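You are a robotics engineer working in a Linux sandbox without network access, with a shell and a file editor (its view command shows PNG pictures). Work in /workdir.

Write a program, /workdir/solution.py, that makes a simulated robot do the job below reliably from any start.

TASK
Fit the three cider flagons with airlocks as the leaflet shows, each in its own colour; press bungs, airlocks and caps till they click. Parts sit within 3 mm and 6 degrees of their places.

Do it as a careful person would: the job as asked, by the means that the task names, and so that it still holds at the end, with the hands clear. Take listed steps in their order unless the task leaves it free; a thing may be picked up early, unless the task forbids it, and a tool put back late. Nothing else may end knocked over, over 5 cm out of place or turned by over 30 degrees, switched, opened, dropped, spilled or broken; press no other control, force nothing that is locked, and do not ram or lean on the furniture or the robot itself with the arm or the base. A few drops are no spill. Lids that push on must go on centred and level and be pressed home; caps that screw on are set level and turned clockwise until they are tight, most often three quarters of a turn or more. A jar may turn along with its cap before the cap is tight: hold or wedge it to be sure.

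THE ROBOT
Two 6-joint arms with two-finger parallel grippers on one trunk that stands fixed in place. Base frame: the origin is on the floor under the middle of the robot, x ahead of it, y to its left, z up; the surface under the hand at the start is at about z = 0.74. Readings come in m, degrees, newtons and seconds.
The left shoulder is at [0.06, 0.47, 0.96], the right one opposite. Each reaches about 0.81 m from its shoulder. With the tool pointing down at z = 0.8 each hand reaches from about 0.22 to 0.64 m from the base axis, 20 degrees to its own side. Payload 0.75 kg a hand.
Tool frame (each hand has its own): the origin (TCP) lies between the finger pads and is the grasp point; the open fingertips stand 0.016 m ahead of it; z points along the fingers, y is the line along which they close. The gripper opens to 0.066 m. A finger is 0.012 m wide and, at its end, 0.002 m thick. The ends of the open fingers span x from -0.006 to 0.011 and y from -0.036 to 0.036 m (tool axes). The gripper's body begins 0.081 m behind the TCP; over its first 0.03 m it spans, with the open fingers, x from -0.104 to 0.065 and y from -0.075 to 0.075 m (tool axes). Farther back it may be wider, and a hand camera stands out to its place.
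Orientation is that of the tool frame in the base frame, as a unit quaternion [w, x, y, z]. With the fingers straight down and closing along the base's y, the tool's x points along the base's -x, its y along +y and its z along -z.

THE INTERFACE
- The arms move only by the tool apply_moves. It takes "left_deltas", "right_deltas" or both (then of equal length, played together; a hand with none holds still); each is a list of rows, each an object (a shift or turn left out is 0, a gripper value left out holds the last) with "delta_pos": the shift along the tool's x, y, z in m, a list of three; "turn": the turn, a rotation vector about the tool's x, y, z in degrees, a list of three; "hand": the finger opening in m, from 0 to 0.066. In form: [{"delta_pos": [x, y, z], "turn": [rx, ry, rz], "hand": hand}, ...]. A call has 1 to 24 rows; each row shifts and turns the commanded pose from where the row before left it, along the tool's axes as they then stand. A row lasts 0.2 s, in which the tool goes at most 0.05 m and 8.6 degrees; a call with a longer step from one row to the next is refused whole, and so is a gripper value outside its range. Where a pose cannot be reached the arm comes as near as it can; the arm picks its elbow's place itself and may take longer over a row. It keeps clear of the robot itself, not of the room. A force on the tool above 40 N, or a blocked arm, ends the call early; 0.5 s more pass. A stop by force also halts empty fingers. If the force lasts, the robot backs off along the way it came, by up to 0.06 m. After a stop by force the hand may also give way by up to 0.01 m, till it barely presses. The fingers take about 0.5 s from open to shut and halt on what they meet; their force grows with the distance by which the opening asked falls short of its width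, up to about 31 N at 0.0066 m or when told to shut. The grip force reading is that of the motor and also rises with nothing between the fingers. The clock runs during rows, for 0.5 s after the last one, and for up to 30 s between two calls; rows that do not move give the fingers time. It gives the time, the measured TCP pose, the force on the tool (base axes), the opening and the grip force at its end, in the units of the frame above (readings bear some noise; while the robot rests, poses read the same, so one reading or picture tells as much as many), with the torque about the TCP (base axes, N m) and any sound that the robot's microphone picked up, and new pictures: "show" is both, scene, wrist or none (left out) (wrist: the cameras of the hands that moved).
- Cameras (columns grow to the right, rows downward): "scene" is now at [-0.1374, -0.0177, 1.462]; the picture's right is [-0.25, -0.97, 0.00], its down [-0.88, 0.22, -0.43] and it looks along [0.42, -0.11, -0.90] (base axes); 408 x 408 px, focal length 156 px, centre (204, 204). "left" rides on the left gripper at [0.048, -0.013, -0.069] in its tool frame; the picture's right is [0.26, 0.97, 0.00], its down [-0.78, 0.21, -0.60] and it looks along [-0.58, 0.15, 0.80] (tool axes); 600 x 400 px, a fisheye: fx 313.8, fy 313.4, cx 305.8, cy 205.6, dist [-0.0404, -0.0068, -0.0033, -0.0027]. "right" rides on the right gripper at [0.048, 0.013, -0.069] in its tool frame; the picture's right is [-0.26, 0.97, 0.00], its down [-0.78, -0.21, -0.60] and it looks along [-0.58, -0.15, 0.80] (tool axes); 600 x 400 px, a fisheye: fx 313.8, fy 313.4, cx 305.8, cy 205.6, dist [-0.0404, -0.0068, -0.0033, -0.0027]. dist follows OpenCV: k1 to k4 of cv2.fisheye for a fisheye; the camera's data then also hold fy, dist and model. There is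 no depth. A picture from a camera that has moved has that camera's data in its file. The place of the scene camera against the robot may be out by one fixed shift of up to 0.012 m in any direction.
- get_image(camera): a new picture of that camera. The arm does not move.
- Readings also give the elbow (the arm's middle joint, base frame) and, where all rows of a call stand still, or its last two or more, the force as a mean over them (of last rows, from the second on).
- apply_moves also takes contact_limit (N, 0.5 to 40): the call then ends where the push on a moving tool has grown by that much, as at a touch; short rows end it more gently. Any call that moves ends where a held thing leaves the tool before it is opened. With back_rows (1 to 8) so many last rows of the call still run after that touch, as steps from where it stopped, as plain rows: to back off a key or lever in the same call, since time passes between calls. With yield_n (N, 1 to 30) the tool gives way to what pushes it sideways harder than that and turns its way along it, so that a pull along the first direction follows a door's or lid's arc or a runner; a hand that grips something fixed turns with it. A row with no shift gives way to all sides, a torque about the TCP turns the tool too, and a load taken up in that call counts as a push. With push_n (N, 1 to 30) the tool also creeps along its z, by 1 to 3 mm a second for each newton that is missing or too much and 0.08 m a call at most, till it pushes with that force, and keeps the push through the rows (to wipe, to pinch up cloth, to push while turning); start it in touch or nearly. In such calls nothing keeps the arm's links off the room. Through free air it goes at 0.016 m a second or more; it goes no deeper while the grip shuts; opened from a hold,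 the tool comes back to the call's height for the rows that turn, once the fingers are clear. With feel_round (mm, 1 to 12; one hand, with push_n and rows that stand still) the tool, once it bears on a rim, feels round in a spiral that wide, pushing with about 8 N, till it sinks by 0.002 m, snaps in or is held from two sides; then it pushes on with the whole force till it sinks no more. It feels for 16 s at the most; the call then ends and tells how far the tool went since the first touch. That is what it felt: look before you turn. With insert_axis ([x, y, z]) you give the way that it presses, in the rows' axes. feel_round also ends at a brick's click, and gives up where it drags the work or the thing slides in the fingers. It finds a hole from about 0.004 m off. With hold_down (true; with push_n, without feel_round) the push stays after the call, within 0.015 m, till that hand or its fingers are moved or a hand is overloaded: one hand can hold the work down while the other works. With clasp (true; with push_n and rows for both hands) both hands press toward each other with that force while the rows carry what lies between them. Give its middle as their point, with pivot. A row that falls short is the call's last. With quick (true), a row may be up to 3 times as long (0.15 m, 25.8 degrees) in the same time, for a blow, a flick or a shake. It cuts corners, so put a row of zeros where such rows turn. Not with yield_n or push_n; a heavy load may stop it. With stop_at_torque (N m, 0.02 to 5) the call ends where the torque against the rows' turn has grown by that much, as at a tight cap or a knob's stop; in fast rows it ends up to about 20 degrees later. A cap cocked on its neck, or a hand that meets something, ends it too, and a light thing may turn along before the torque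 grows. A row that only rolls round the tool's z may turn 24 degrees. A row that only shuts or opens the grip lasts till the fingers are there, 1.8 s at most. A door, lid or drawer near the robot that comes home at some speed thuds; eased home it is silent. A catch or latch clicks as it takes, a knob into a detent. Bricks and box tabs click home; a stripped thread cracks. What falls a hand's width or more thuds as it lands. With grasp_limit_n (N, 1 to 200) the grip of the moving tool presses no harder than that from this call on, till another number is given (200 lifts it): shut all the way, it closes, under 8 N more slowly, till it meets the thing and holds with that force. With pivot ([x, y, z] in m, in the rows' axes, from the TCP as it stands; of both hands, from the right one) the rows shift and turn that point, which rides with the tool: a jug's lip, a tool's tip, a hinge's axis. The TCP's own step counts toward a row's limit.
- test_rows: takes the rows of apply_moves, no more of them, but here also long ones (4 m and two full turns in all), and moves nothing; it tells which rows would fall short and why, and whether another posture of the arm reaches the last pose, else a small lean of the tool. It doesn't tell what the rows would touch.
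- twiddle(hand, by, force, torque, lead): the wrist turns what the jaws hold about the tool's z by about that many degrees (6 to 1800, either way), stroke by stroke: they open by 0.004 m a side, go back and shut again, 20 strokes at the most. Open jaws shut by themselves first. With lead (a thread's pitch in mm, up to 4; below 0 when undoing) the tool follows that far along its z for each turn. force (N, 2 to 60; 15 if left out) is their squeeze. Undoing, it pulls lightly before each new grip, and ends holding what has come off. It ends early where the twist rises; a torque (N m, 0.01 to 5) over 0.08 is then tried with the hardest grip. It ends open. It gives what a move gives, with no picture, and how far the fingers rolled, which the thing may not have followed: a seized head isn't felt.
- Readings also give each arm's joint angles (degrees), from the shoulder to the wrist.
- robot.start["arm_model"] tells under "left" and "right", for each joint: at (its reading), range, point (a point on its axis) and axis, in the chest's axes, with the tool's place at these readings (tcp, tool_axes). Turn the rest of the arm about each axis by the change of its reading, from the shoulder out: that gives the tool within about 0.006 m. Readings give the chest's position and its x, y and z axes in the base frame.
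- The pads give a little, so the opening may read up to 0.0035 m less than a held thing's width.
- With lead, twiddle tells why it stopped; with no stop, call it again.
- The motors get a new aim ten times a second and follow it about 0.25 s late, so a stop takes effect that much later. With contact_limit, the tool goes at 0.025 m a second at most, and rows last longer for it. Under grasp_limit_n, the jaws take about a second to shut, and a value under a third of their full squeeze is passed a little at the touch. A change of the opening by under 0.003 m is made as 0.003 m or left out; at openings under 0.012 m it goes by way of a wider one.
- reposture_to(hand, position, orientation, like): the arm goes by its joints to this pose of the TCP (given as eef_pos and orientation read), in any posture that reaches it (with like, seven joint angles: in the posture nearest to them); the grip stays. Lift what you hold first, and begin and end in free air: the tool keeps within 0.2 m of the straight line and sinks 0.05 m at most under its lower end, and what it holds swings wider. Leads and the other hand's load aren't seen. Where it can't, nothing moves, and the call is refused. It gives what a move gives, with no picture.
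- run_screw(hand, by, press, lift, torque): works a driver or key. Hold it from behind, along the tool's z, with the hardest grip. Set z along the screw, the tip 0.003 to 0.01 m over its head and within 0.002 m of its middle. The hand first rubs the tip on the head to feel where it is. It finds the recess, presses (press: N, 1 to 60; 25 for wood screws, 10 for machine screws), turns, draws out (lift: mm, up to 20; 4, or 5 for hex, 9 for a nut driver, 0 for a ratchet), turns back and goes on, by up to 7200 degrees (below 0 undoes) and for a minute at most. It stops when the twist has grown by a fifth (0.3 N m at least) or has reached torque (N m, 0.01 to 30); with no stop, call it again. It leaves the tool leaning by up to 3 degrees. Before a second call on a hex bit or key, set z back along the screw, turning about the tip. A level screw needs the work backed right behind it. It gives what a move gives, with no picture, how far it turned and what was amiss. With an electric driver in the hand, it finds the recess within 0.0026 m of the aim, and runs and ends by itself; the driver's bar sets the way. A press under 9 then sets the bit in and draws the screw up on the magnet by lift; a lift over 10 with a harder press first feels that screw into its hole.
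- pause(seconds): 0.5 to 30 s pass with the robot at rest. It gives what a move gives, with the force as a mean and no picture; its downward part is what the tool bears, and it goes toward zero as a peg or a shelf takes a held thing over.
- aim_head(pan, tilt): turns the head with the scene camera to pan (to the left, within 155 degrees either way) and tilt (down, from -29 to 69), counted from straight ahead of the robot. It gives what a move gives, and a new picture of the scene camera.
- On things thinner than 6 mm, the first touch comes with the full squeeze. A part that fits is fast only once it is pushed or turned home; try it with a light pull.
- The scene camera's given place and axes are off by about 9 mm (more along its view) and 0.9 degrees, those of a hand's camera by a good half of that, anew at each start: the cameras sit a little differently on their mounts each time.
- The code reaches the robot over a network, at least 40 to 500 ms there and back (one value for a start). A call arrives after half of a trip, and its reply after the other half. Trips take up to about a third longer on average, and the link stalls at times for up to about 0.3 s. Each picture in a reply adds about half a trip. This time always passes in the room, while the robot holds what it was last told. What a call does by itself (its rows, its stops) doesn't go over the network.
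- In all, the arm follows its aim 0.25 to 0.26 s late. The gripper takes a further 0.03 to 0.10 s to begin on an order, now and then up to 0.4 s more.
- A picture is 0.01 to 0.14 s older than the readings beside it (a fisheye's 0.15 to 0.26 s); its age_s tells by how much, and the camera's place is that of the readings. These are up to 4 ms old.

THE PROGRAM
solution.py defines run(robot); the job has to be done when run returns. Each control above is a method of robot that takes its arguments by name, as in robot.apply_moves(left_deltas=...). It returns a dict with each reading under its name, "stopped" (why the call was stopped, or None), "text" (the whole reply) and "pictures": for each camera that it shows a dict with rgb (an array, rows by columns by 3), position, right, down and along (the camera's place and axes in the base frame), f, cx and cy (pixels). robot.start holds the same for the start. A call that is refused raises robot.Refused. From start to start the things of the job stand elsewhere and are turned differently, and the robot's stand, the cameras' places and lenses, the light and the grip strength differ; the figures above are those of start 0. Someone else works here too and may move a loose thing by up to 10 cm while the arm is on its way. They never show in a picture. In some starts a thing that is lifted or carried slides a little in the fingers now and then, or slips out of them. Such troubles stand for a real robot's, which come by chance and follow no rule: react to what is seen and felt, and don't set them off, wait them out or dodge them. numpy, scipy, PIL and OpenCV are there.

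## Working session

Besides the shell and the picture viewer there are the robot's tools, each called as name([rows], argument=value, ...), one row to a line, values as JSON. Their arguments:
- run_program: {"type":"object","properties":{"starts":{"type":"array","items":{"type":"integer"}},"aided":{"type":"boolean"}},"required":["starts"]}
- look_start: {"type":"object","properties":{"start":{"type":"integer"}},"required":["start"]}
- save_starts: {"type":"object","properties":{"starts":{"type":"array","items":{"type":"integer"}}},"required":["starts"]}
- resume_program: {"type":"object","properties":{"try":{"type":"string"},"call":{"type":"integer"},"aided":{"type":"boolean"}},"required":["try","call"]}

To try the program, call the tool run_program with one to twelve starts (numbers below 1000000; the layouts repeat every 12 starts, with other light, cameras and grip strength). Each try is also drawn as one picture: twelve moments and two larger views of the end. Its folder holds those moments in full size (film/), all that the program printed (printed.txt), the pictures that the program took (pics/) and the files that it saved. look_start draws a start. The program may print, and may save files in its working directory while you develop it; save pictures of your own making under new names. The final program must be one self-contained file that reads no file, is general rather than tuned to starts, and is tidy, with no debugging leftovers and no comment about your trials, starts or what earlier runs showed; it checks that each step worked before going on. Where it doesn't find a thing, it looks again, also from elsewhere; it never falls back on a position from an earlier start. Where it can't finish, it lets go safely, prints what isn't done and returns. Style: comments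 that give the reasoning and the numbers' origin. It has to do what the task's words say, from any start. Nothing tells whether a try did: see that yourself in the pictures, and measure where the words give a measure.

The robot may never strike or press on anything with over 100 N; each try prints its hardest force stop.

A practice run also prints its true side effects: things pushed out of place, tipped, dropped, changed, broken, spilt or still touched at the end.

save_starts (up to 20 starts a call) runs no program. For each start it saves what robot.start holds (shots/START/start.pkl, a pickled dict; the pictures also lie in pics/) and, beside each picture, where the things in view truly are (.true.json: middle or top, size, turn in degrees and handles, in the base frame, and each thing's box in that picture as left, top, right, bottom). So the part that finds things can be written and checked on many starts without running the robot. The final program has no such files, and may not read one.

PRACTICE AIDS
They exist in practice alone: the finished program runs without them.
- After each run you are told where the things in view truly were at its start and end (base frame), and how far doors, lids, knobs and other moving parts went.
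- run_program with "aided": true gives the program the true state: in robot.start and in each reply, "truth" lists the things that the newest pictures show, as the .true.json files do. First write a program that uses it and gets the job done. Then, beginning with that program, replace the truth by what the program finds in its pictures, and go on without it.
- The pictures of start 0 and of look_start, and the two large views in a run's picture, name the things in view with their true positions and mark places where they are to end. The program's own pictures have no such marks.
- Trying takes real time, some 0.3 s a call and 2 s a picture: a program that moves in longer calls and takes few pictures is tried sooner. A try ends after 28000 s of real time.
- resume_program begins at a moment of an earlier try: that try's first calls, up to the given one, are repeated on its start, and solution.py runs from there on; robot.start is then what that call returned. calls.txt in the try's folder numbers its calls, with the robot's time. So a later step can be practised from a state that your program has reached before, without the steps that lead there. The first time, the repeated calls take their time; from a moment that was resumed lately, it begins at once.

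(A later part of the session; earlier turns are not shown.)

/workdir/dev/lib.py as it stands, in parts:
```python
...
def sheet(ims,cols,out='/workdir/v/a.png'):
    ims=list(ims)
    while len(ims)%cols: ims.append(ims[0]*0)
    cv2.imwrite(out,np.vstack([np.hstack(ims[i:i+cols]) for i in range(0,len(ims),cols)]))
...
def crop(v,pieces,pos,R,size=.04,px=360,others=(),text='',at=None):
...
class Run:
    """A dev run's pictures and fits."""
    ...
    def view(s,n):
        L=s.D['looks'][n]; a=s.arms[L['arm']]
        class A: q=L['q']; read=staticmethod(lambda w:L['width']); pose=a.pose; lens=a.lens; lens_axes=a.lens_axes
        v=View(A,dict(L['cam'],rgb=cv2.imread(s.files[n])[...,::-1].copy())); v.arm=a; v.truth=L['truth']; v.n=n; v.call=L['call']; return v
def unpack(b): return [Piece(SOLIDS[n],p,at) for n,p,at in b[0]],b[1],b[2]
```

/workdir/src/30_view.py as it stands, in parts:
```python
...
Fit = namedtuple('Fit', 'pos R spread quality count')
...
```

```bash
cd /workdir; cat src/30_view.py; cat dev/hook.py
```

```text
# ---------------------------------------------------------------- pictures
class View:
    """A picture of a hand camera, placed by the arm's present calibration."""

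    def __init__(self, arm, picture):
        self.arm, self.q, self.width = arm, arm.q, arm.read('width')
        self.f, self.centre = np.array([picture['f'], picture['fy']]), np.array([picture['cx'], picture['cy']])
        self.dist = picture['dist']
        self.rgb = cv2.GaussianBlur(picture['rgb'].astype(np.float32) / 255, (0, 0), 0.6)
        hue, self.tint, self.light = cv2.split(cv2.cvtColor(cv2.GaussianBlur(self.rgb, (0, 0), 0.6), cv2.COLOR_RGB2HSV))
        lit = ramp(self.light * self.tint, 0.025, 0.05)
        # Per paint: its hue, the half widths of full and of no trust, and the least saturation.
        bands = {'red': (-2, 11, 17, 0.25), 'green': (125, 25, 40, 0.17), 'purple': (277, 22, 35, 0.17),
                 'brown': (27, 12, 20, 0.22)}
        self.paint = {name: ramp(np.abs(wrap(hue - mid)), none, full) * ramp(self.tint, pale, pale + 0.15) * lit
                      for name, (mid, full, none, pale) in bands.items()}
        self.place()

    def place(self, q=None):
        self.tcp, self.tool = self.arm.pose(self.q if q is None else q)
        self.eye, self.axes = self.tcp + self.tool @ self.arm.lens, self.tool @ self.arm.lens_axes

    def bend(self, theta):
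        return theta * np.polyval(list(self.dist[::-1]) + [1], theta * theta)

    def project(self, points):
        X = (points - self.eye) @ self.axes
        r = norm(X[..., :2]) + 1e-12
        return self.centre + self.f * X[..., :2] * (self.bend(np.minimum(np.arctan2(r, X[..., 2]), 1.35)) / r)[..., None]

    def rays(self, uv):
        x = (uv - self.centre) / self.f
        theta = r = norm(x) + 1e-12
        for _ in range(6):
            theta = np.minimum(theta * r / self.bend(theta), 1.35)
        return np.concatenate([x * (np.sin(theta) / r)[..., None], np.cos(theta)[..., None]], -1) @ self.axes.T

    def on_level(self, uv, z):
        ray = self.rays(uv)
        return self.eye + ray * ((z - self.eye[2]) / np.minimum(ray[..., 2], -0.05))[..., None]

    @staticmethod
    def sample(image, uv):
        """The image at a two-dimensional array of pixel positions."""
        return cv2.remap(image, uv.astype(np.float32), None, cv2.INTER_LINEAR, borderMode=cv2.BORDER_REPLICATE)

    def inside(self, uv, border=4):
        """The fisheye's image circle ends at about 0.96 focal lengths."""
        size = np.array(self.light.shape[::-1])
        return ((uv > border) & (uv < size - 1 - border)).all(-1) & (norm((uv - self.centre) / self.f) < 0.96)

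    def behind_fingers(self, points, pad=1.0 * MM):
        hidden = np.zeros(points.shape[:-1], bool)
        for side, planes in itertools.product((-1, 1), FINGER_PLANES):
            a, b = ((p * [1, side, 1] - [0, self.width / 2, 0]) @ planes[:, :3].T + planes[:, 3] - pad
                    for p in (self.arm.lens, (points - self.tcp) @ self.tool))
            cut = a / np.where(a == b, 1e-12, a - b)
            enter = np.where(a > 0, np.where(b > 0, 2, cut), 0).max(-1)
            hidden |= enter < np.where((a <= 0) & (b > 0), cut, 1).min(-1)
        return hidden

    def shows(self, points, border=4):
        return self.inside(self.project(points), border) & ~self.behind_fingers(points)

    def depths(self, pieces, pos, R, rays):
        """For each piece of a rigid body, how far the rays go till they meet it."""
        back = np.linalg.inv(R).T
        return np.array([p.solid.cast((self.eye - pos) @ back - p.at, rays @ back)[0] for p in pieces])

    def outline(self, pieces, pos, R, others=()):
        """The visible outline of a rigid body: points, their pixels, the outward pixel directions,
        the piece of each, and whether its paint ends there. others are bodies that may hide it."""
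        found = []
        for i, piece in enumerate(pieces):
            eye = np.linalg.solve(R, self.eye - pos) - piece.at
            if piece.paint:
                P, T, N, bound = piece.solid.outline(eye, 2.5 * norm(eye) / self.f[0])
                found.append(np.c_[(P + piece.at) @ R.T + pos, T @ R.T, N @ R.T, bound, np.full(len(P), i)])
        found = np.concatenate(found)
        found = found[self.shows(found[:, :3])]
        P, T, N, bound, owner = found[:, :3], found[:, 3:6], found[:, 6:9], found[:, 9] > 0, found[:, 10].astype(int)
        beside = P + 0.15 * MM * N - self.eye
        paints = np.array([str(p.paint) for p in pieces] + [str(p.paint) for body in others for p in body[0]])
        depth = np.concatenate([self.depths(*body, unit(beside)) for body in [(pieces, pos, R), *others]])
        before, clear = depth < norm(beside) - 0.3 * MM, (paints == 'clear')[:, None]
        alike = np.isfinite(depth) & (paints[:, None] == paints[owner])
        bound &= ~(before & clear).any(0) & ~alike.any(0)
        uv = self.project(P)
        across = unit(self.project(P + 1e-4 * T) - uv)[:, ::-1] * [1, -1]
        across *= np.where(((self.project(P + 1e-4 * N) - uv) * across).sum(1) < 0, -1, 1)[:, None]
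        seen = ~(before & ~clear).any(0)
        return P[seen], uv[seen], across[seen], owner[seen], bound[seen]

    def edges(self, uv, across, reach, paints):
        """The distance in pixels from each point to the likeliest edge within reach, NaN for none.
        Where a paint is named, the edge has to be one at which that paint ends."""
        steps = np.arange(-reach - 3, reach + 3.01, 0.5)
        lines = uv[:, None] + steps[:, None] * across[:, None]
        rgb = self.sample(self.rgb, lines)
        slope, steps = norm(rgb[:, 7:-5] - rgb[:, 5:-7]), steps[6:-6]
        score = np.sqrt(slope) * np.exp(-(steps / reach) ** 2)
        for name in set(paints) & set(COLOURS):
            share = self.sample(self.paint[name], lines[paints == name])
            score[paints == name] *= ramp(share[:, 2:-10] - share[:, 10:-2], 0.3, 0.8)
        peak = (slope[:, 1:-1] >= slope[:, :-2]) & (slope[:, 1:-1] >= slope[:, 2:]) & (slope[:, 1:-1] > 0.018)
        score = score[:, 1:-1] * peak
        i, j = np.arange(len(uv)), score.argmax(1) + 1
        left, top, right = slope[i, j - 1], slope[i, j], slope[i, j + 1]
        return np.where(score.max(1) > 0, steps[j] + 0.25 * (left - right) / np.minimum(left - 2 * top + right, -1e-6), np.nan)


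Fit = namedtuple('Fit', 'pos R spread quality count')


def finest(fits):
    """The first fit began at the expected pose and wins a near tie. One that has slid
    out of sight with all but a short arc is no better for matching that arc well."""
    most = max(f.count for f in fits) + 1
    return max(fits, key=lambda f: f.quality * (f.count / most) ** 0.3 + 0.02 * (f is fits[0]))


def doubt(shift, turn, axes=np.eye(3)):
    """Covariance of a pose from its spreads along (mm) and about (degrees) the given axes."""
    both = np.kron(np.eye(2), axes)
    return both @ np.diag(np.r_[np.ones(3) * shift * MM, np.ones(3) * np.radians(turn)] ** 2) @ both.T


def fit(view, pieces, pos, R, prior, reaches=(10, 6, 4, 2, 2), others=(), nudge=np.zeros(6)):
    """Move a rigid body till its outline lies on the picture's edges. quality is the share of the
    outline that found an edge within a pixel; a clear piece's faint lines don't count toward it."""
    start, trust = (pos, R), np.linalg.inv(prior)
    pos, R = pos + nudge[:3], turn_by(nudge[3:]) @ R
    for reach in reaches:
        P, uv, across, owner, bound = view.outline(pieces, pos, R, others)
        if len(P) < 12:
            return Fit(*start, prior, 0.0, 0)
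        paints = np.array([str(p.paint) for p in pieces])[owner]
        off = view.edges(uv, across, reach, np.where(bound, paints, ''))
        G = np.stack([((view.project(P + 1e-4 * e) - uv) * across).sum(1) / 1e-4 for e in np.eye(3)], 1)
        J = np.c_[G, np.cross(P - pos, G)]
        weight, off = np.isfinite(off) * np.where(bound & (paints != 'clear'), 2.0, 1.0), np.nan_to_num(off)
        home, step = np.r_[start[0] - pos, turn_of(start[1] @ np.linalg.inv(R))], np.zeros(6)
        for scale in (reach, reach / 2, max(reach / 4, 0.5)):
            w = weight / (1 + ((off - J @ step) / scale) ** 2) ** 2
            spread = np.linalg.inv(J.T @ (J * w[:, None]) + trust)
            step = spread @ (J.T @ (w * off) + trust @ home)
        pos, R = pos + step[:3], turn_by(step[3:]) @ R
    good, counts = (weight > 0) & (np.abs(off - J @ step) < 1), paints != 'clear'
    return Fit(pos, R, spread, good[counts].sum() / max(counts.sum(), 12), int(good.sum()))


def measure(view, body, prior, others=()):
    """The best of several fits, since rims a few millimetres apart look alike. They start where the
    outline meets most contrast, on a grid along the three ways in which the prior moves it farthest."""
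    P, uv, across = view.outline(*body, others)[:3]
    if len(P) < 12:
        return Fit(*body[1:], prior, 0.0, 0)
    P, uv, across = (a[::len(P) // 150 + 1] for a in (P, uv, across))
    root = np.linalg.cholesky(prior)
    flow = np.stack([view.project(P + (n[:3] + np.cross(n[3:], P - body[1])) / 100) - uv for n in root.T], -1) * 100
    _, pixels, ways = np.linalg.svd((flow * across[..., None]).sum(1) / np.sqrt(len(P)), full_matrices=False)
    grid = np.array(list(itertools.product(*(np.arange(-n, n + 1) * 2.6 / max(n, 1) for n in np.minimum(2 * pixels[:3], 16).astype(int)))))
    grid = grid[norm(grid) < 3]
    at = uv + np.einsum('nij,gj->gni', flow, grid @ ways[:3])
    contrast = norm(view.sample(view.rgb, at + 1.5 * across) - view.sample(view.rgb, at - 1.5 * across))
    score, starts = ramp(contrast, 0.01, 0.1).mean(1) - 0.004 * norm(grid) ** 2, [np.zeros(3)]
    for _ in range(3):
        starts.append(grid[score.argmax()])
        score[norm((grid - starts[-1]) * pixels[:3]) < 3] = -1
    return finest([fit(view, *body, prior, (6, 4, 3, 2, 2), others, root @ (start @ ways[:3])) for start in starts])


# Straight edges of a finger that its camera sees (mm; y outward from the pad), with the stretch of
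# each that is free of corners. The first two face the gap and show only from within it.
FINGER_EDGES = [((-2.5, 0, 16), (-19.1, 4.5, -30), 0.08, 1.0, 24), ((7.3, 0, 16), (-2.5, 0, 16), 0.25, 0.8, 5),
                ((13.5, 15.4, -15), (7.3, 1.9, 16), 0.0, 0.88, 20)]


def locate_camera(arm, views):
    """Where the camera truly sits on the hand, from the dark fingers at more than one opening."""
    given, given_axes = arm.lens, arm.lens_axes

    def pixels(view, x, points):
        arm.lens, arm.lens_axes = given + x[:3], turn_by(x[3:]) @ given_axes
        view.place()
        return view.project(points @ view.tool.T + view.tcp)

    def lines(x, margin):
        for view, side in itertools.product(views, (-1, 1)):
            unseen = side * (given[1] + x[1]) > view.width / 2 - margin
            for a, b, low, high, count in FINGER_EDGES[2 * unseen:]:
                points = (a + np.linspace(low, high, count)[:, None] * np.subtract(b, a)) * MM
                points = (points + [0, view.width / 2, 0]) * [1, side, 1]
                uv = pixels(view, x, points)
                yield view, points, uv, -side * unit(np.gradient(uv, axis=0))[:, ::-1] * [1, -1]

    # First try every shift out to four times the stated error, for the one with the most contrast.
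    shifts = np.array(list(itertools.product(np.arange(-18, 19, 2) * MM, repeat=3)))
    x, contrast = np.zeros(6), 0
    for view, points, _, across in lines(x, 10 * MM):
        uv = pixels(view, x, points - shifts[:, None])
        contrast += (view.sample(view.light, uv + 6 * across) - view.sample(view.light, uv - 6 * across)).sum(1)
    x[:3] = shifts[contrast.argmax()]
    trust = np.linalg.inv(doubt(5, 0.35))
    for reach in (10, 8, 6, 4, 3, 2):
        J, misses = [], []
        for view, points, uv, across in lines(x, 4 * MM):
            off = view.edges(uv, across, reach, np.full(len(uv), ''))
            beside = uv + across * (np.nan_to_num(off) + np.array([[2], [-2]]))[..., None]
            outer, inner = view.sample(view.light, beside)
            ok = np.isfinite(off) & view.inside(uv) & (outer > inner + 0.06)
            J.append(np.stack([((pixels(view, x + 1e-5 * e, points) - uv) * across).sum(1)[ok] for e in np.eye(6)], 1) / 1e-5)
            misses.append(off[ok])
        J, misses = np.concatenate(J), np.concatenate(misses)
        w = 0.3 / (1 + (3 * misses / reach) ** 2)
        x = x + np.linalg.solve(J.T @ (J * w[:, None]) + trust, J.T @ (w * misses) - trust @ x)
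    for view in views:
        pixels(view, x, np.zeros(3))
    return np.mean(np.abs(misses) < 1)


# ---- development hooks (not part of the final program)
import pickle, time, traceback, builtins
np.set_printoptions(precision=1, suppress=True, linewidth=220)
_LOG = open('log.txt', 'w'); _D = dict(looks=[], fits=[], calls=[]); _N = [0]; _T0 = time.time(); _J = []
def say(*a): builtins.print(_N[0], *a, file=_LOG, flush=True)
def print(*a): say('PRINT', *a)
_call = Link.call
def call(self, name, **k):
    r = _call(self, name, **k); _N[0] += 1
    _D['calls'].append({x: v for x, v in r.items() if x not in ('pictures', 'truth', 'text') and 'chest' not in x})
    if r.get('heard') or r['stopped'] or 'out of reach' in r['text']: say('  !!', r.get('heard'), str(r['stopped'])[:90], 'REACH' * ('out of reach' in r['text']))
    return r
Link.call = call
_look = Arm.look
def look(self):
    v = _look(self); v.n = len(_D['looks']); v.truth = self.link.state.get('truth', [])
    _D['looks'].append(dict(call=_N[0], arm=self.name, q=v.q, width=v.width, truth=v.truth, cam={k: x for k, x in self.link.state['pictures'][self.name].items() if k != 'rgb'})); return v
Arm.look = look
def _true(v, name, near):
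    kind = name.split()[-1]
    ts = [t for t in v.truth if t['name'].endswith(kind) and (kind == 'bell' or t['name'].startswith(name.split()[0]))]
    return min(ts, key=lambda t: norm(np.array(t['centre']) - near)) if ts else None
_measure = measure
def measure(view, body, prior, others=()):
    f = _measure(view, body, prior, others); nm = lambda p: [k for k, s in SOLIDS.items() if s is p.solid][0]
    pk = lambda b: ([(nm(p), p.paint, p.at) for p in b[0]], b[1], b[2]); who = __import__('sys')._getframe(1).f_code.co_name
    _D['fits'].append(dict(n=view.n, who=who, body=pk(body), prior=prior, others=[pk(b) for b in others], fit=tuple(f)))
    if who == '<listcomp>': who = 'see_loose'
    if who != '<genexpr>':
        name = str(body[0][0].paint) + ' ' + nm(body[0][0]); t = _true(view, 'flagon carrier' if 'flagon' in name else name, f.pos); e = ''
        if t:
            c = np.array(t['centre'])
            if 'flagon' in name: c = np.r_[c[:2], MOUTH] + spin(2, t['yaw'] + 90) @ -body[0][1].at
            e = 'est-true %s ttilt %s' % ((f.pos - c) * 1000, t['tilt'])
        say('     v%d' % view.n, who, name, 'q %.2f n %d' % (f.quality, f.count), 'moved', (f.pos - body[1]) * 1000, '%.1f°' % angle(f.R[:, 2], body[2][:, 2]), e)
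    return f
def _desc(s): return '%s lean %.0f roll %.0f cost %.1f q %s' % (s.arm.name, np.degrees(np.arctan2(-s.R[2, 0], -s.R[2, 2])), np.degrees(np.arcsin(s.R[2, 1])), s.cost, s.arm.solve(s.tcp, s.R).round().astype(int))
def _wrap(cls, name, text):
    fn = getattr(cls, name)
    def w(self, *a, **k):
        say(name, text(self, *a, **k), 'clock', (self.link.state['clock'])); return fn(self, *a, **k)
    setattr(cls, name, w)
_wrap(Job, 'take', lambda j, p, s: '%s %s' % (p.name, p.pos * 1000)); _wrap(Job, 'arrive', lambda j, s, w=None: _desc(s))
_wrap(Job, 'press_by_sides', lambda j, p: p.name); _wrap(Job, 'insert', lambda j, k: k); _wrap(Job, 'press', lambda j, p: p.name); _wrap(Job, 'swing', lambda j, *a: '%d %.0f row %s yaw %.1f' % (a[0], a[1] * 1000, j.world.row * 1000, bearing(j.world.axes[:, 0])))
_wrap(Job, 'put_down', lambda j, s=None: s and s.pos * 1000); _wrap(Job, 'prepare', lambda j, k: k); _wrap(Job, 'find_row', lambda j: '')
_lu = Job.line_up
def line_up(self, k, row):
    r = _lu(self, k, row); say('   line_up off %.1f in %.1f' % (r[1] * 1000, (KINDS[self.part.kind].meets - r[2]) * 1000)); return r
Job.line_up = line_up
_go = Arm.go
def go(self, p, R, load=None):
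    m = _go(self, p, R, load); say('       go%s z %.1f' % (len(np.reshape(p, (-1, 3))), np.reshape(p, (-1, 3))[-1, 2] * 1000), 'miss', m * 1000, 'F', self.force, 'load %.1f' % norm(load) if load is not None and load.any() else ''); return m
Arm.go = go
_follow = Arm.follow
def follow(self, path, stride=0.04, load=None):
    at, aim, slack, ad = self.q, self.aim, self.slack.copy(), self.adrift
    _follow(self, path, stride, load); f = __import__('sys')._getframe(1); who = []
    while f and len(who) < 6: who.append(f.f_code.co_name); f = f.f_back
    _D.setdefault('moves', []).append(dict(call=_N[0], arm=self.name, at=at, aim0=aim, path=np.array(path), aim=self.aim, q=self.q, slack=slack, adrift=ad or self.adrift, load=load, who=who))
Arm.follow = follow
_push = Arm.push
def push(self, f): _push(self, f); say('       push', self.pose()[0] * 1000, 'F', self.force)
Arm.push = push
_grip = Arm.grip
def grip(self, w, limit=200):
    r = _grip(self, w, limit)
    if w == 0: say('       grip %.1f' % (r * 1000), self.read('grasp_force'))
    return r
Arm.grip = grip
_fr = Job.find_row
def find_row(self): _fr(self); say('found row', self.world.row * 1000, bearing(self.world.axes[:, 0]))
Job.find_row = find_row
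_init = Job.__init__
def init(self, robot): _init(self, robot); _J.append(self)
Job.__init__ = init
_survey = Job.survey
def survey(self):
    _survey(self); w = self.world
    say('row', w.row * 1000, bearing(w.axes[:, 0]), w.colours, [(b.xy[:2] * 1000, b.yaw) for b in w.fixtures], [np.degrees(a.error[:6]) for a in self.arms], [a.lens * 1000 for a in self.arms])
Job.survey = survey
_run = run
def run(robot):
    try: _run(robot)
    except Exception: say(traceback.format_exc()); builtins.print('CRASH')
    finally:
        _D['cal'] = {a.name: (a.error, a.lens, a.lens_axes) for a in _J[0].arms}; say('real time', time.time() - _T0); pickle.dump(_D, open('d.pkl', 'wb'))
```

```bash
cd /workdir; cat dev/lib.py dev/r1.py dev/p1.py; ls dev; grep -E "PRINT|Trace|real|!!" runs/031_start31/log.txt | grep -v '!! snap None' | head -60
```

```text
import glob,pickle,sys,time,os
os.environ.setdefault('OPENBLAS_NUM_THREADS','1')
for _f in sorted(glob.glob('/workdir/src/*.py')): exec(compile(open(_f).read(),_f,'exec'),globals())
np.set_printoptions(precision=2,suppress=True,linewidth=190)
cv2.setNumThreads(1)
def sheet(ims,cols,out='/workdir/v/a.png'):
    ims=list(ims)
    while len(ims)%cols: ims.append(ims[0]*0)
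    cv2.imwrite(out,np.vstack([np.hstack(ims[i:i+cols]) for i in range(0,len(ims),cols)]))
class FakeLink:
    def __init__(s,state): s.state=state
def dataset(s):
    D,T=pickle.load(open(f'/workdir/dev/d{s}.pkl','rb'))
    L=FakeLink(dict(D[0]['r'],pictures={d['h']:d['pic'] for d in D[:2]})); arms={h:Arm(L,h) for h in('right','left')}; V=[]
    for d in D:
        L.state=d['r']; v=View(arms[d['h']],d['pic']); v.i=d['i']; V.append(v)
    return arms,V,T
def parts(T):
    for t in T:
        k=t['name'].split()[-1]
        if k in SOLIDS and 'carrier' not in t['name']:
            yield k,t['name'].split()[0].replace('float','white'),np.array(t['centre'])-[0,0,0 if k in('ring','bung','airlock') else -.0005],(UP if k!='airlock' else -heading(t['yaw']))
def bgr(v,g=1): return (np.clip(v.rgb,0,1)[...,::-1]**g*255).astype(np.uint8).copy()
def crop(v,pieces,pos,R,size=.04,px=360,others=(),text='',at=None):
    at=pos if at is None else at
    u=v.project(at); w=size/norm(at-v.eye)*314; s=px/2/w
    im=cv2.warpAffine(bgr(v,.8),np.array([[s,0,px/2-s*u[0]],[0,s,px/2-s*u[1]]]),(px,px),flags=cv2.INTER_CUBIC)
    if pieces:
        P,uv,ac,ow,bd=v.outline(pieces,pos,R,others)
        if len(P):
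            off=v.edges(uv,ac,2,np.where(bd,np.array([str(p.paint) for p in pieces])[ow],''))
            for q,o,b in zip(uv,off,bd): cv2.circle(im,tuple((((q-u)*s+px/2)*16).astype(int).tolist()),14,((0,255,255) if b else (255,255,0)) if abs(o)<1 else (255,0,0),-1,cv2.LINE_AA,4)
    cv2.putText(im,text,(3,14),0,.45,(255,255,255),1,cv2.LINE_AA); return im
def calibrated(s):
    arms,V,T=dataset(s); cal,th,A,B=pickle.load(open(f'/workdir/dev/cal{s}.pkl','rb'))
    for h,a in arms.items(): a.error,a.lens,a.lens_axes=cal[h]
    for v in V: v.place()
    fro=lambda p:np.r_[spin(2,-th)[:2,:2]@(np.array(p[:2])-B)+A,p[2:]]
    T=[dict(t,centre=fro(t['centre']),yaw=t['yaw']-th) for t in T]
    S=[v for a in arms.values() for v in [v for v in V if v.arm is a and v.i>0][:7]]
    return arms,V,S,T
class Run:
    """A dev run's pictures and fits."""
    def __init__(s,name):
        s.dir='/workdir/runs/'+name; s.D=pickle.load(open(s.dir+'/d.pkl','rb')); s.fits=s.D['fits']
        s.files=sorted((f for f in glob.glob(s.dir+'/pics/*.png') if not os.path.basename(f).startswith('000_')),key=lambda f:int(os.path.basename(f).split('_')[0]))
        s.arms={}
        for h,(e,l,la) in s.D['cal'].items():
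            a=Arm.__new__(Arm); a.name=h; a.side=1 if h=='right' else -1; a.shoulder=np.array([0.06,-0.47*a.side,0.96]); a.error,a.lens,a.lens_axes=e,l,la; s.arms[h]=a
    def view(s,n):
        L=s.D['looks'][n]; a=s.arms[L['arm']]
        class A: q=L['q']; read=staticmethod(lambda w:L['width']); pose=a.pose; lens=a.lens; lens_axes=a.lens_axes
        v=View(A,dict(L['cam'],rgb=cv2.imread(s.files[n])[...,::-1].copy())); v.arm=a; v.truth=L['truth']; v.n=n; v.call=L['call']; return v
def unpack(b): return [Piece(SOLIDS[n],p,at) for n,p,at in b[0]],b[1],b[2]
from lib import *
R=Run(sys.argv[1]); ims=[]
for a in sys.argv[2:]:
    n,who,size=a.split(':'); n=int(n); v=R.view(n)
    f=max([f for f in R.fits if f['n']==n and who in f['who']],key=lambda f:f['fit'][3])
    b=unpack(f['body']); oth=[unpack(o) for o in f['others']]; g=measure(v,b,f['prior'],oth) if not os.environ.get('OLD') else Fit(*f['fit'])
    ims.append(crop(v,b[0],g.pos,g.R,float(size)/1000,500,oth,'%d %s q%.2f'%(n,who,g.quality),at=g.pos-float(os.environ.get('DZ',0))*MM*UP))
sheet(ims,3)
from lib import *
def true_world(s):
    D,T=pickle.load(open(f'/workdir/dev/d{s}.pkl','rb'))
    L=FakeLink(dict(D[0]['r'],pictures={d['h']:d['pic'] for d in D[:2]})); arms=[Arm(L,h) for h in('right','left')]
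    W=World(arms); tr={t['name']:t for t in T}; c=tr['flagon carrier']['centre']; W.row=np.r_[c[:2],MOUTH]
    st=tr['airlock stand']; W.fixtures.append(Block(np.array(st['centre']),st['yaw'],.095,.03,0,TABLE+.026))
    lf=tr.get('leaflet')
    if lf is None:
        a,V,S,T2=calibrated(s); f=find_table(S,Grid(.004))[1]; lf=dict(centre=f[0]+.0965*heading(f[1])[:2],yaw=f[1]-90)
    W.fixtures.append(Block(np.array(lf['centre']),lf['yaw']+90,.0965,.21,0,TABLE+.265,.0965/.265))
    W.bare=lambda xy:np.abs(xy[:,1]-c[1])<.7
    for k,cc,p,a in parts(T):
        x=next(x for x in W.parts if (x.kind,x.colour)==(k,cc) and x.pos is None); x.pos,x.axis=p,a
    return W
def desc(s):
    q=s.arm.solve(s.tcp,s.R); return f"{s.arm.name[0]} lean{np.degrees(np.arctan2(-s.R[2,0],-s.R[2,2])):.0f} roll{np.degrees(np.arcsin(s.R[2,1])):.0f} c{s.cost:.1f} n{len(s.way)} q{q[2:].round().astype(int)}"
if __name__=='__main__':
  for s in map(int,sys.argv[1:]):
    W=true_world(s); t0=time.time(); out=[]
    for p in W.parts:
        a=W.pick_site(p).best(); b=W.pick_site(p,p.kind).best()
        if a is None or b is None or b.cost>3: out.append(f"  {p.name} {p.pos[:2]} now {a and desc(a)} | later {b and round(b.cost,1)}")
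    print(s,'t %.1f'%(time.time()-t0)); print('\n'.join(out))
B.pkl
base0.py
bells.py
build.sh
cal0.pkl
cal1.pkl
cal10.pkl
cal11.pkl
cal2.pkl
cal3.pkl
cal4.pkl
cal5.pkl
cal6.pkl
cal7.pkl
cal8.pkl
cal9.pkl
d0.pkl
d1.pkl
d10.pkl
d11.pkl
d2.pkl
d3.pkl
d4.pkl
d5.pkl
d6.pkl
d7.pkl
d8.pkl
d9.pkl
data.py
e1.py
e2.py
e3.py
e4.py
ed.py
exp.py
exp_lib.py
exp_pull.py
extra.py
hook.py
layouts.pkl
lib.py
mkres.py
mounts.pkl
mounts2.pkl
p1.py
p2.py
p3.py
p4.py
p5.py
p6.py
plot.py
pnp0.pkl
pnp1.pkl
pnp10.pkl
pnp11.pkl
pnp2.pkl
pnp3.pkl
pnp4.pkl
pnp5.pkl
pnp6.pkl
pnp7.pkl
pnp8.pkl
pnp9.pkl
r1.py
r10.py
r11.py
r2.py
r3.py
r4.py
r5.py
r6.py
r7.py
r8.py
r9.py
s1.py
s2.py
s3.py
s4.py
s5.py
s6.py
s7.py
shape.pkl
sheet.py
src_021
src_023
src_025
src_028
src_030
t1.py
t2.py
t3.py
t4.py
t5.py
t6.py
t7.py
u1.py
u2.py
u3.py
u4.py
u5.py
u6.py
u7.py
vis0.py
w1.py
w2.py
w3.py
w4.py
x0.py
x9.py
195 PRINT fitting the purple ring: the purple ring is not to be made out in the fingers
208 PRINT fitting the purple ring: the purple ring is not to be made out in the fingers
221 PRINT fitting the purple ring: the purple ring is not to be made out in the fingers
234 PRINT fitting the purple ring: the purple ring is not to be made out in the fingers
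266 PRINT fitting the purple ring: the purple ring is not to be made out in the fingers
286 PRINT fitting the purple ring: the purple ring is not to be made out in the fingers
303 PRINT fitting the purple ring: the purple ring is not to be made out in the fingers
324 PRINT fitting the purple ring: the purple ring is not to be made out in the fingers
361 PRINT fitting the purple ring: the purple ring is not to be made out in the fingers
383 PRINT fitting the purple ring: the purple ring is not to be made out in the fingers
399 PRINT fitting the purple ring: the purple ring is not to be made out in the fingers
412 PRINT fitting the purple ring: the purple ring is not to be made out in the fingers
446 PRINT fitting the purple ring: the purple ring is not to be made out in the fingers
447 PRINT stopped: fitting the purple ring failed
454 PRINT not done: red ring, purple ring, red bung, green bung, purple bung, red airlock, green airlock, purple airlock, white bell, white bell, white bell, red cap, green cap, purple cap
454 real time 940.2127377986908
```

```bash
cd /workdir; awk '$1>=175 && $1<=236' runs/031_start31/log.txt | cut -c1-190 | head -120
```

```text
175      v36 see_loose purple ring q 0.91 n 214 moved [-0.6 -0.4 -0.6] 0.6° est-true [ 0.7  1.7 -0.6] ttilt 0
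176        go1 z 772.0 miss [-0.5 -0.4 -0.4] F [ 1.3 -1.3  3.6] 
177        go1 z 762.2 miss [-1.   0.4 -0. ] F [-8.2  1.2  3.1] 
178        grip 54.0 19.2
180      v37 see_held purple ring q 0.87 n 196 moved [ 0.1 -0.1  1. ] 0.4° est-true [ 0.2  1.6 -0.1] ttilt 0
180 insert 0 clock 394.4
180 arrive right lean 10 roll 0 cost 0.7 q [44 52 42  0 76 -1] clock 394.4
182      v38 see_held purple ring q 0.66 n 151 moved [0.5 0.6 0. ] 0.4° est-true [-2.1  1.4  0.1] ttilt 0
182      v38 see_held purple ring q 0.66 n 151 moved [0.5 0.6 0. ] 0.4° est-true [-2.1  1.4  0.1] ttilt 0
182      v38 see_held purple ring q 0.70 n 160 moved [ 0.1  0.1 -0.1] 12.2° est-true [-2.1  1.4  0. ] ttilt 0
182      v38 see_row brown flagon q 0.91 n 176 moved [ 0.7 -2.5  0.7] 0.6° est-true [-3.8  1.5  0.7] ttilt 0
182    line_up off 6.5 in -34.5
183        go4 z 914.0 miss [-1.  -0.1 -2.5] F [-13.3 -12.1  -2. ] 
184        go1 z 907.0 miss [0.5 0.2 3.3] F [8.9 6.5 3.3] 
185        go1 z 907.0 miss [-0.8  1.6  0.4] F [16.8 16.6  1.5] 
186        go1 z 907.0 miss [ 0.6  0.1 -0.7] F [16.8 16.2  1.1] 
187      v39 see_held purple ring q 0.64 n 147 moved [-0.  -0.   0.1] 0.2° est-true [-2.1  1.7  0.1] ttilt 1
187      v39 see_held purple ring q 0.64 n 147 moved [-0.  -0.   0.1] 0.2° est-true [-2.1  1.7  0.1] ttilt 1
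187      v39 see_held purple ring q 0.65 n 149 moved [-0.5 -0.5 -0.1] 12.2° est-true [-2.1  1.7  0.1] ttilt 1
187      v39 see_held purple ring q 0.66 n 151 moved [0.5 0.5 0.2] 11.8° est-true [-2.1  1.7  0.1] ttilt 1
187      v39 see_held purple ring q 0.31 n 57 moved [0.1 0.1 3.6] 5.7° est-true [-1.2  2.6  4.2] ttilt 1
187      v39 see_held purple ring q 0.64 n 147 moved [0.9 0.9 0.1] 23.8° est-true [-2.2  1.7  0.1] ttilt 1
187      v39 see_held purple ring q 0.29 n 58 moved [0.4 0.1 1.5] 6.9° est-true [-0.5  3.   2.6] ttilt 1
187      v39 see_held purple ring q 0.30 n 55 moved [ 0.6  0.5 -0.8] 2.1° est-true [-2.9  0.8 -0.6] ttilt 1
187      v39 see_held purple ring q 0.29 n 51 moved [-1.  -1.2 -2.2] 4.6° est-true [-1.6  2.  -0.6] ttilt 1
187      v39 see_held purple ring q 0.22 n 36 moved [ 1.4  0.8 -1.9] 1.2° est-true [-2.6  0.7 -1.4] ttilt 1
187      v39 see_held purple ring q 0.30 n 60 moved [-3.4 -1.8 -4.8] 0.6° est-true [-3.8  1.5 -2.5] ttilt 1
187      v39 see_held purple ring q 0.25 n 33 moved [ 2.5  2.  -1.3] 9.2° est-true [-1.8  1.5 -0.4] ttilt 1
187      v39 see_held purple ring q 0.32 n 62 moved [-1.6 -0.7 -5.7] 6.6° est-true [-2.   2.7 -2.8] ttilt 1
187      v39 see_held purple ring q 0.31 n 48 moved [-0.7 -0.1 -1.9] 22.5° est-true [-5.3 -0.9 -0.5] ttilt 1
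187      v39 see_row brown flagon q 0.86 n 170 moved [ 0.3  0.5 -0.3] 0.3° est-true [-3.4  2.   0.3] ttilt 0
187    line_up off 0.4 in -4.8
188        go1 z 903.1 miss [-0.2  0.8 -0.9] F [-9.6 -8.7  0.1] 
189        go1 z 903.1 miss [ 0.5 -0.4 -0. ] F [ 8.7  8.8 -1.9] 
190        go1 z 899.6 miss [ 0.1 -0.1 -1.1] F [16.8 17.   1.3] 
191        go1 z 896.1 miss [0.3 0.7 0.1] F [8.1 7.1 2.9] 
192        go1 z 892.6 miss [ 0.3 -0.9 -0.9] F [2.5 1.8 4.9] 
193        go1 z 889.1 miss [-1.4  0.9 -2.3] F [2.1 3.3 3.9] 
194        go1 z 877.6 miss [-0.4 -0.8 -1. ] F [2.  2.2 3.9] 
195      v40 see_held purple ring q 0.41 n 57 moved [ 1.4  1.  -2.1] 8.3° est-true [-1.4  3.1 -2.2] ttilt 1
195      v40 see_held purple ring q 0.42 n 58 moved [ 1.4  1.1 -2. ] 9.1° est-true [-1.4  3.2 -2.1] ttilt 1
195      v40 see_held purple ring q 0.47 n 65 moved [ 1.1  0.7 -1.6] 2.2° est-true [-1.3  3.2 -1.4] ttilt 1
195      v40 see_held purple ring q 0.36 n 49 moved [ 1.4  1.2 -1.1] 14.2° est-true [-1.8  2.8 -1.3] ttilt 1
195      v40 see_held purple ring q 0.38 n 51 moved [ 0.8  0.5 -2.6] 12.4° est-true [-1.2  3.4 -2.1] ttilt 1
195      v40 see_held purple ring q 0.34 n 46 moved [-1.9  0.4 -1.7] 15.8° est-true [-5.6  1.5 -1.8] ttilt 1
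195      v40 see_held purple ring q 0.33 n 29 moved [ 0.3 -0.1  1.1] 3.6° est-true [-1.3  3.2  2. ] ttilt 1
195      v40 see_held purple ring q 0.32 n 31 moved [ 1.8  1.1 -0.6] 6.5° est-true [-2.4  1.8 -0.5] ttilt 1
195      v40 see_held purple ring q 0.38 n 33 moved [-0.2 -0.4  0.4] 3.6° est-true [-1.5  3.1  1.9] ttilt 1
195      v40 see_held purple ring q 0.25 n 24 moved [ 1.6  1.  -3.6] 1.4° est-true [-3.   1.3 -3.2] ttilt 1
195      v40 see_held purple ring q 0.31 n 40 moved [-3.4 -2.4 -3.7] 2.6° est-true [-4.6  1.2 -1.7] ttilt 1
195      v40 see_held purple ring q 0.26 n 25 moved [ 2.3  1.9 -3.3] 15.1° est-true [-2.7  1.9 -2.5] ttilt 1
195      v40 see_held purple ring q 0.36 n 48 moved [-1.8 -1.3 -4.3] 2.7° est-true [-2.9  2.5 -1.6] ttilt 1
195      v40 see_held purple ring q 0.34 n 27 moved [ 0.8  1.  -2.5] 14.5° est-true [-4.4  0.6 -1.2] ttilt 1
195 PRINT fitting the purple ring: the purple ring is not to be made out in the fingers
196 insert 0 clock 423.8
196 arrive right lean 10 roll 0 cost 0.6 q [45 52 43 -3 75 16] clock 423.8
198      v41 see_held purple ring q 0.63 n 144 moved [ 0.  0. -0.] 0.4° est-true [-2.8  1.3  0.1] ttilt 1
198      v41 see_held purple ring q 0.61 n 140 moved [ 0.  0. -0.] 0.4° est-true [-2.8  1.3  0.1] ttilt 1
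198      v41 see_held purple ring q 0.62 n 141 moved [-0.5 -0.3 -0.3] 11.8° est-true [-2.7  1.3  0.1] ttilt 1
198      v41 see_held purple ring q 0.62 n 142 moved [0.6 0.4 0. ] 12.1° est-true [-2.7  1.3  0.1] ttilt 1
198      v41 see_held purple ring q 0.39 n 90 moved [ 0.2  0.1 -1.4] 19.0° est-true [-1.6  2.  -0.7] ttilt 1
198      v41 see_held purple ring q 0.63 n 144 moved [1.2 0.7 0. ] 24.0° est-true [-2.8  1.3  0.1] ttilt 1
198      v41 see_held purple ring q 0.29 n 55 moved [-0.3  0.2  1.6] 14.2° est-true [-1.6  2.4  2.8] ttilt 1
198      v41 see_held purple ring q 0.26 n 56 moved [1.7 0.9 0.7] 8.2° est-true [-2.8  1.2  1.1] ttilt 1
198      v41 see_held purple ring q 0.28 n 57 moved [ 0.1 -0.2  1.3] 17.1° est-true [-1.   2.1  3. ] ttilt 1
198      v41 see_held purple ring q 0.25 n 37 moved [ -0.8  -0.7 -14. ] 9.9° est-true [ -5.8  -0.7 -13.4] ttilt 1
198      v41 see_held purple ring q 0.30 n 71 moved [-4.6 -1.6 -4.1] 1.4° est-true [-5.4  0.9 -1.7] ttilt 1
198      v41 see_held purple ring q 0.26 n 30 moved [ 2.6  1.3 -1.9] 4.5° est-true [-2.8  1.1 -0.8] ttilt 1
198      v41 see_held purple ring q 0.35 n 80 moved [-0.5 -0.4 -4.9] 6.2° est-true [-1.2  2.1 -1.9] ttilt 1
198      v41 see_held purple ring q 0.25 n 43 moved [ 1.1  0.8 -2.5] 9.3° est-true [-4.6  0.4 -0.9] ttilt 1
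198      v41 see_row brown flagon q 0.94 n 208 moved [ 0.  -0.5  0.3] 0.2° est-true [-3.4  1.5  0.3] ttilt 0
198    line_up off 11.4 in -38.8
199        go4 z 913.7 miss [-0.9  0.3  0.8] F [-14.8 -13.7  -2. ] 
200        go1 z 906.7 miss [-0.4 -0.6 -0.2] F [2.1 1.8 4.1] 
201      v42 see_held purple ring q 0.62 n 141 moved [ 0.  -0.1 -0.1] 0.4° est-true [-1.8  0.7 -0.4] ttilt 1
201      v42 see_held purple ring q 0.62 n 142 moved [ 0.1 -0.1 -0.1] 0.4° est-true [-1.8  0.8 -0.4] ttilt 1
201      v42 see_held purple ring q 0.63 n 143 moved [-0.4 -0.3 -0.5] 11.4° est-true [-1.6  0.8 -0.6] ttilt 1
201      v42 see_held purple ring q 0.62 n 142 moved [ 0.6  0.3 -0. ] 12.3° est-true [-1.8  0.8 -0.4] ttilt 1
201      v42 see_held purple ring q 0.30 n 58 moved [ 0.2 -0.   2.7] 1.7° est-true [-0.6  1.4  2.9] ttilt 1
201      v42 see_held purple ring q 0.63 n 143 moved [ 1.2  0.6 -0.1] 24.3° est-true [-1.8  0.8 -0.4] ttilt 1
201      v42 see_held purple ring q 0.33 n 61 moved [-0.5 -0.   2.2] 15.0° est-true [-0.8  1.6  2.9] ttilt 1
201      v42 see_held purple ring q 0.29 n 56 moved [ 0.8 -0.  -2.2] 1.4° est-true [-2.7 -0.2 -2.4] ttilt 1
201      v42 see_held purple ring q 0.24 n 47 moved [-0.9 -0.8  3.1] 2.3° est-true [-0.9  1.   4.4] ttilt 1
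201      v42 see_held purple ring q 0.23 n 34 moved [ 1.9  0.6 -2.9] 0.7° est-true [-2.1  0.1 -2.7] ttilt 1
201      v42 see_held purple ring q 0.29 n 59 moved [-4.9 -1.5 -4.5] 4.3° est-true [-4.7  0.5 -2.6] ttilt 1
201      v42 see_held purple ring q 0.26 n 46 moved [ 3.1  1.3 -1.6] 17.3° est-true [-1.4  0.6 -1. ] ttilt 1
201      v42 see_held purple ring q 0.29 n 56 moved [-2.  -0.5 -5.8] 7.7° est-true [-1.7  1.5 -3.2] ttilt 1
201      v42 see_held purple ring q 0.31 n 46 moved [ 1.5  0.8 -3. ] 19.8° est-true [-3.3 -0.2 -1.9] ttilt 1
201      v42 see_row brown flagon q 0.91 n 211 moved [ 0.1 -0.3 -0.4] 0.1° est-true [-3.3  1.2 -0. ] ttilt 0
201    line_up off 0.7 in -4.6
202        go1 z 902.9 miss [0.1 0.2 0.4] F [-15.3 -14.8  -2.6] 
203        go1 z 899.4 miss [ 0.3 -0.2 -0.8] F [-1.4 -0.6  3.2] 
204        go1 z 895.9 miss [ 0.3  0.3 -0. ] F [14.6 14.   0.7] 
205        go1 z 892.4 miss [0.3 0.4 0.3] F [17.  18.6  0.3] 
206        go1 z 888.9 miss [-1.   0.6  0.6] F [ 7.1  6.4 -3.7] 
207        go1 z 877.4 miss [-0.1 -0.1 -0. ] F [2.1 2.6 4. ] 
208      v43 see_held purple ring q 0.37 n 51 moved [ 1.2  0.6 -1.7] 6.6° est-true [-1.2  1.6 -1.1] ttilt 0
208      v43 see_held purple ring q 0.39 n 54 moved [ 1.3  0.6 -1.8] 6.9° est-true [-1.1  1.7 -1.2] ttilt 0
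208      v43 see_held purple ring q 0.38 n 52 moved [ 0.8  0.3 -2. ] 4.6° est-true [-1.   1.7 -1.2] ttilt 0
208      v43 see_held purple ring q 0.42 n 58 moved [ 1.6  0.8 -1.2] 15.5° est-true [-1.3  1.6 -0.7] ttilt 0
208      v43 see_held purple ring q 0.40 n 39 moved [0.5 0.1 2. ] 1.1° est-true [-0.8  1.8  3.2] ttilt 0
208      v43 see_held purple ring q 0.34 n 45 moved [-0.2  0.1 -6.5] 10.4° est-true [-3.7  0.5 -5.9] ttilt 0
208      v43 see_held purple ring q 0.43 n 42 moved [-0.1 -0.3  2.8] 10.1° est-true [-1.   1.7  4.4] ttilt 0
208      v43 see_held purple ring q 0.31 n 33 moved [ 3.   1.  -0.1] 13.1° est-true [-1.1  1.   0.6] ttilt 0
208      v43 see_held purple ring q 0.34 n 42 moved [-2.6 -0.6  3.9] 3.5° est-true [-3.2  1.5  6.1] ttilt 0
208      v43 see_held purple ring q 0.33 n 31 moved [ 2.9  1.1 -1.2] 5.0° est-true [-1.7  0.8 -0.2] ttilt 0
208      v43 see_held purple ring q 0.33 n 47 moved [-3.4 -1.4 -4.4] 4.0° est-true [-3.7  0.8 -1.5] ttilt 0
208      v43 see_held purple ring q 0.27 n 22 moved [ 0.6  0.7 -1.9] 8.9° est-true [-4.5  0.2 -0.3] ttilt 0
208      v43 see_held purple ring q 0.42 n 58 moved [-3.3 -1.6 -4.1] 5.4° est-true [-3.5  0.7 -0.6] ttilt 0
208      v43 see_held purple ring q 0.30 n 25 moved [ 0.3  0.5 -2.4] 9.6° est-true [-5.1 -0.2 -0.4] ttilt 0
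208 PRINT fitting the purple ring: the purple ring is not to be made out in the fingers
209 insert 0 clock 450.1
209 arrive right lean 10 roll 0 cost 0.7 q [ 43  52  42   2  77 -17] clock 450.1
211      v44 see_held purple ring q 0.69 n 156 moved [ 0.5  0.9 -1.2] 2.1° est-true [-2.6  2.1  0.6] ttilt 2
211      v44 see_row brown flagon q 0.85 n 230 moved [-0.2  0.6  0.7] 0.3° est-true [-3.4  1.8  0.7] ttilt 0
211    line_up off 10.3 in -37.9
212        go4 z 915.4 miss [ 0.7 -0.7 -0.7] F [-10.3 -10.   -1.1] 
213        go1 z 908.4 miss [ 0.3  0.1 -0. ] F [19.2 16.5  2.1] 
214      v45 see_held purple ring q 0.68 n 154 moved [ 0.  0. -0.] 0.1° est-true [-2.1  2.1 -0. ] ttilt 1
214      v45 see_row brown flagon q 0.85 n 241 moved [-0.1  0.1 -0.4] 0.1° est-true [-3.5  1.9  0.3] ttilt 0
```

```bash
cd /workdir/dev; cat > r12.py <<'E'
from lib import *
R=Run(sys.argv[1]); ims=[]
for a in sys.argv[2:]:
    n,who,size=a.split(':'); n=int(n); v=R.view(n)
    f=[f for f in R.fits if f['n']==n and who in f['who']][0]
    b=unpack(f['body']); oth=[unpack(o) for o in f['others']]
    ims.append(crop(v,None,b[1],b[2],float(size)/1000,500,oth,'%d raw'%n))
    ims.append(crop(v,b[0],b[1],b[2],float(size)/1000,500,oth,'%d prior'%n))
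    g=Fit(*f['fit'])
    ims.append(crop(v,b[0],g.pos,g.R,float(size)/1000,500,oth,'%d %s q%.2f'%(n,who,g.quality),at=b[1]))
sheet(ims,3)
E
python r12.py 031_start31 39:see_held:40 40:see_held:40; cat ../src/20_shapes.py
```

```text
# ---------------------------------------------------------------- shapes
class Solid:
    """A body of revolution about z, from its outline: (radius, height) in mm, counter-clockwise.
    creases lists the corners that show as a line even where both of their faces are in view;
    cuts lists those where only the model ends."""

    def __init__(self, outline, creases=(), cuts=()):
        self.corners, self.creases, self.cuts = np.array(outline, float) * MM, creases, cuts
        self.ends = np.roll(self.corners, -1, 0)
        self.normals = unit((self.ends - self.corners)[:, ::-1] * [1, -1])
        self.faces = np.flatnonzero(self.corners[:, 0] + self.ends[:, 0] > 0)

    def cast(self, eye, rays):
        """How far each unit ray from the eye goes till it meets the solid, and on which face."""
        a, b = self.corners[self.faces], self.ends[self.faces]
        flat = a[:, 1] == b[:, 1]
        dz = rays[:, 2:] + 1e-12
        dd, ed, ee = (rays[:, :2] ** 2).sum(1)[:, None], rays[:, :2] @ eye[:2, None], eye[:2] @ eye[:2]
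        t = (a[:, 1] - eye[2]) / dz
        rr = ee + 2 * t * ed + t * t * dd
        far = np.where(flat & (t > 0) & ((rr - a[:, 0] ** 2) * (rr - b[:, 0] ** 2) <= 0), t, np.inf)
        slope = (b[:, 0] - a[:, 0]) / (b[:, 1] - a[:, 1] + flat)
        r = a[:, 0] + slope * (eye[2] - a[:, 1])
        A, B = dd - (slope * dz) ** 2 + 1e-15, ed - r * slope * dz
        square = B * B - A * (ee - r * r)
        for sign in (-1, 1):
            t = (sign * np.sqrt(np.abs(square)) - B) / A
            z = eye[2] + t * dz
            far = np.where(~flat & (square > 0) & (t > 0) & (t < far) & ((z - a[:, 1]) * (z - b[:, 1]) <= 0), t, far)
        return far.min(1), self.faces[far.argmin(1)]

    def outline(self, eye, step):
        """Points a step apart on the lines that the eye could see: rims, creases and the flanks'
        horizons. Gives the points, their tangents, their normals and whether they bound the body."""
        away, toward = max(norm(eye[:2]), 1e-6), np.arctan2(eye[1], eye[0])
        rows = []
        for i in np.flatnonzero(self.corners[:, 0] > 0):
            (r, z), before, after = self.corners[i], self.normals[i - 1], self.normals[i]
            count = int(np.clip(2 * np.pi * r / step, 10, 72))
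            phi = (np.arange(count) + 0.5) * 2 * np.pi / count
            one, two = (n[0] * (away * np.cos(phi) - r) + n[1] * (eye[2] - z) > 0 for n in (before, after))
            rim = (one != two) & (before[0] * after[1] > before[1] * after[0])
            keep = (rim & (i not in self.cuts)) | (one & two & (i in self.creases))
            # A top that is seen at a flat angle mirrors the light, so its paint ends short of its far rim.
            pale = np.where(one, before[1], after[1]) * (eye[2] - z < 0.55 * norm(eye - z * UP)) > 0.9
            rows.append(np.c_[phi, np.tile([r, z, 0, 0, 1, *unit(before + after)], (count, 1)), rim & ~pale][keep])
        for a, b, n in zip(self.corners, self.ends, self.normals):
            cosine = (a[0] - n[1] * (eye[2] - a[1]) / n[0]) / away if n[0] > 0 else 1
            count = int(min(norm(b - a) / step + 0.5, 20)) * (abs(cosine) < 1)
            rows += [[[sign * np.arccos(cosine), *(a + (b - a) * (k + 0.5) / count), *unit(b - a), 0, *n, 1]]
                     for sign in (-1, 1) for k in range(count)]
        phi, r, z, out, up, around, n_out, n_up, bound = np.concatenate(rows).T
        c, s = np.cos(phi + toward), np.sin(phi + toward)
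        return (np.c_[r * c, r * s, z], np.c_[out * c - around * s, out * s + around * c, up],
                np.c_[n_out * c, n_out * s, n_up], bound > 0)


# The parts about their middles, as they stand on the flagon, and the flagon about its mouth.
# All were measured in hand-camera pictures.
SOLIDS = {
    'ring': Solid([(19.5, -4.5), (21, -6), (28, -6), (28, 6), (21, 6), (19.5, 4.5)], (3, 5)),
    'bung': Solid([(4.7, -13), (10.5, -13), (12, -11.5), (12, 1), (18, 1), (18, 13), (6.2, 13), (4.7, 11.5)], (5, 7)),
    'airlock': Solid([(0, -35), (2.8, -35), (4.3, -33.5), (4.3, -17), (8, -17), (8, -11), (17, -5), (17, 1),
                      (5, 1), (5, 31), (0, 31)], (6, 7)),
    'chamber': Solid([(14.6, 1), (17, 1), (17, 35), (14.6, 35)], (2,)),
    'bell': Solid([(0, 19.5), (9.3, 19.5), (9.3, -21.5), (11, -21.5), (11, 19.5), (9, 21.5), (0, 21.5)], (4, 5)),
    'cap': Solid([(0, 9.5), (17.5, 9.5), (17.5, -11.5), (20.7, -11.5), (20.7, 9.5), (19.2, 11.5), (0, 11.5)], (5,)),
    'flagon': Solid([(0, -100), (45.3, -100), (45.3, -62), (44.5, -53), (37.8, -43), (30, -35), (18, -29),
                     (18, 0), (13.9, 0), (12.4, -1.5), (12.4, -45), (0, -45)], (7, 9), (1,))}
COLOURS = ('red', 'green', 'purple')
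MOUTH, PITCH = TABLE + 0.14, 0.11

# A piece is a solid with its paint, at a place in the axes of the rigid body that it is part of.
# One without paint only hides others.
Piece = namedtuple('Piece', 'solid paint at')


def pieces_of(kind, colour, at=np.zeros(3)):
    return [Piece(SOLIDS[kind], colour, at)] + [Piece(SOLIDS['chamber'], 'clear', at)] * (kind == 'airlock')


# A finger as cross-sections (z, x from, x to, y from, y to) in mm of the tool frame, with y counted
# outward from the pad; taken from its outline in the hand camera.
FINGER = np.array([[16, -2.5, 7.3, 0, 1.9], [-15, -14, 13.5, 3, 15.4], [-30, -20, 18, 4.5, 22],
                   [-55, -35, 24, 7, 33], [-75, -35, 15, 0, 33]]) * MM


def section(row):
    z, x0, x1, y0, y1 = row
    return [[x, y, z] for x in (x0, x1) for y in (y0, y1)]


FINGER_PLANES = [ConvexHull(section(a) + section(b)).equations for a, b in zip(FINGER, FINGER[1:])]
```

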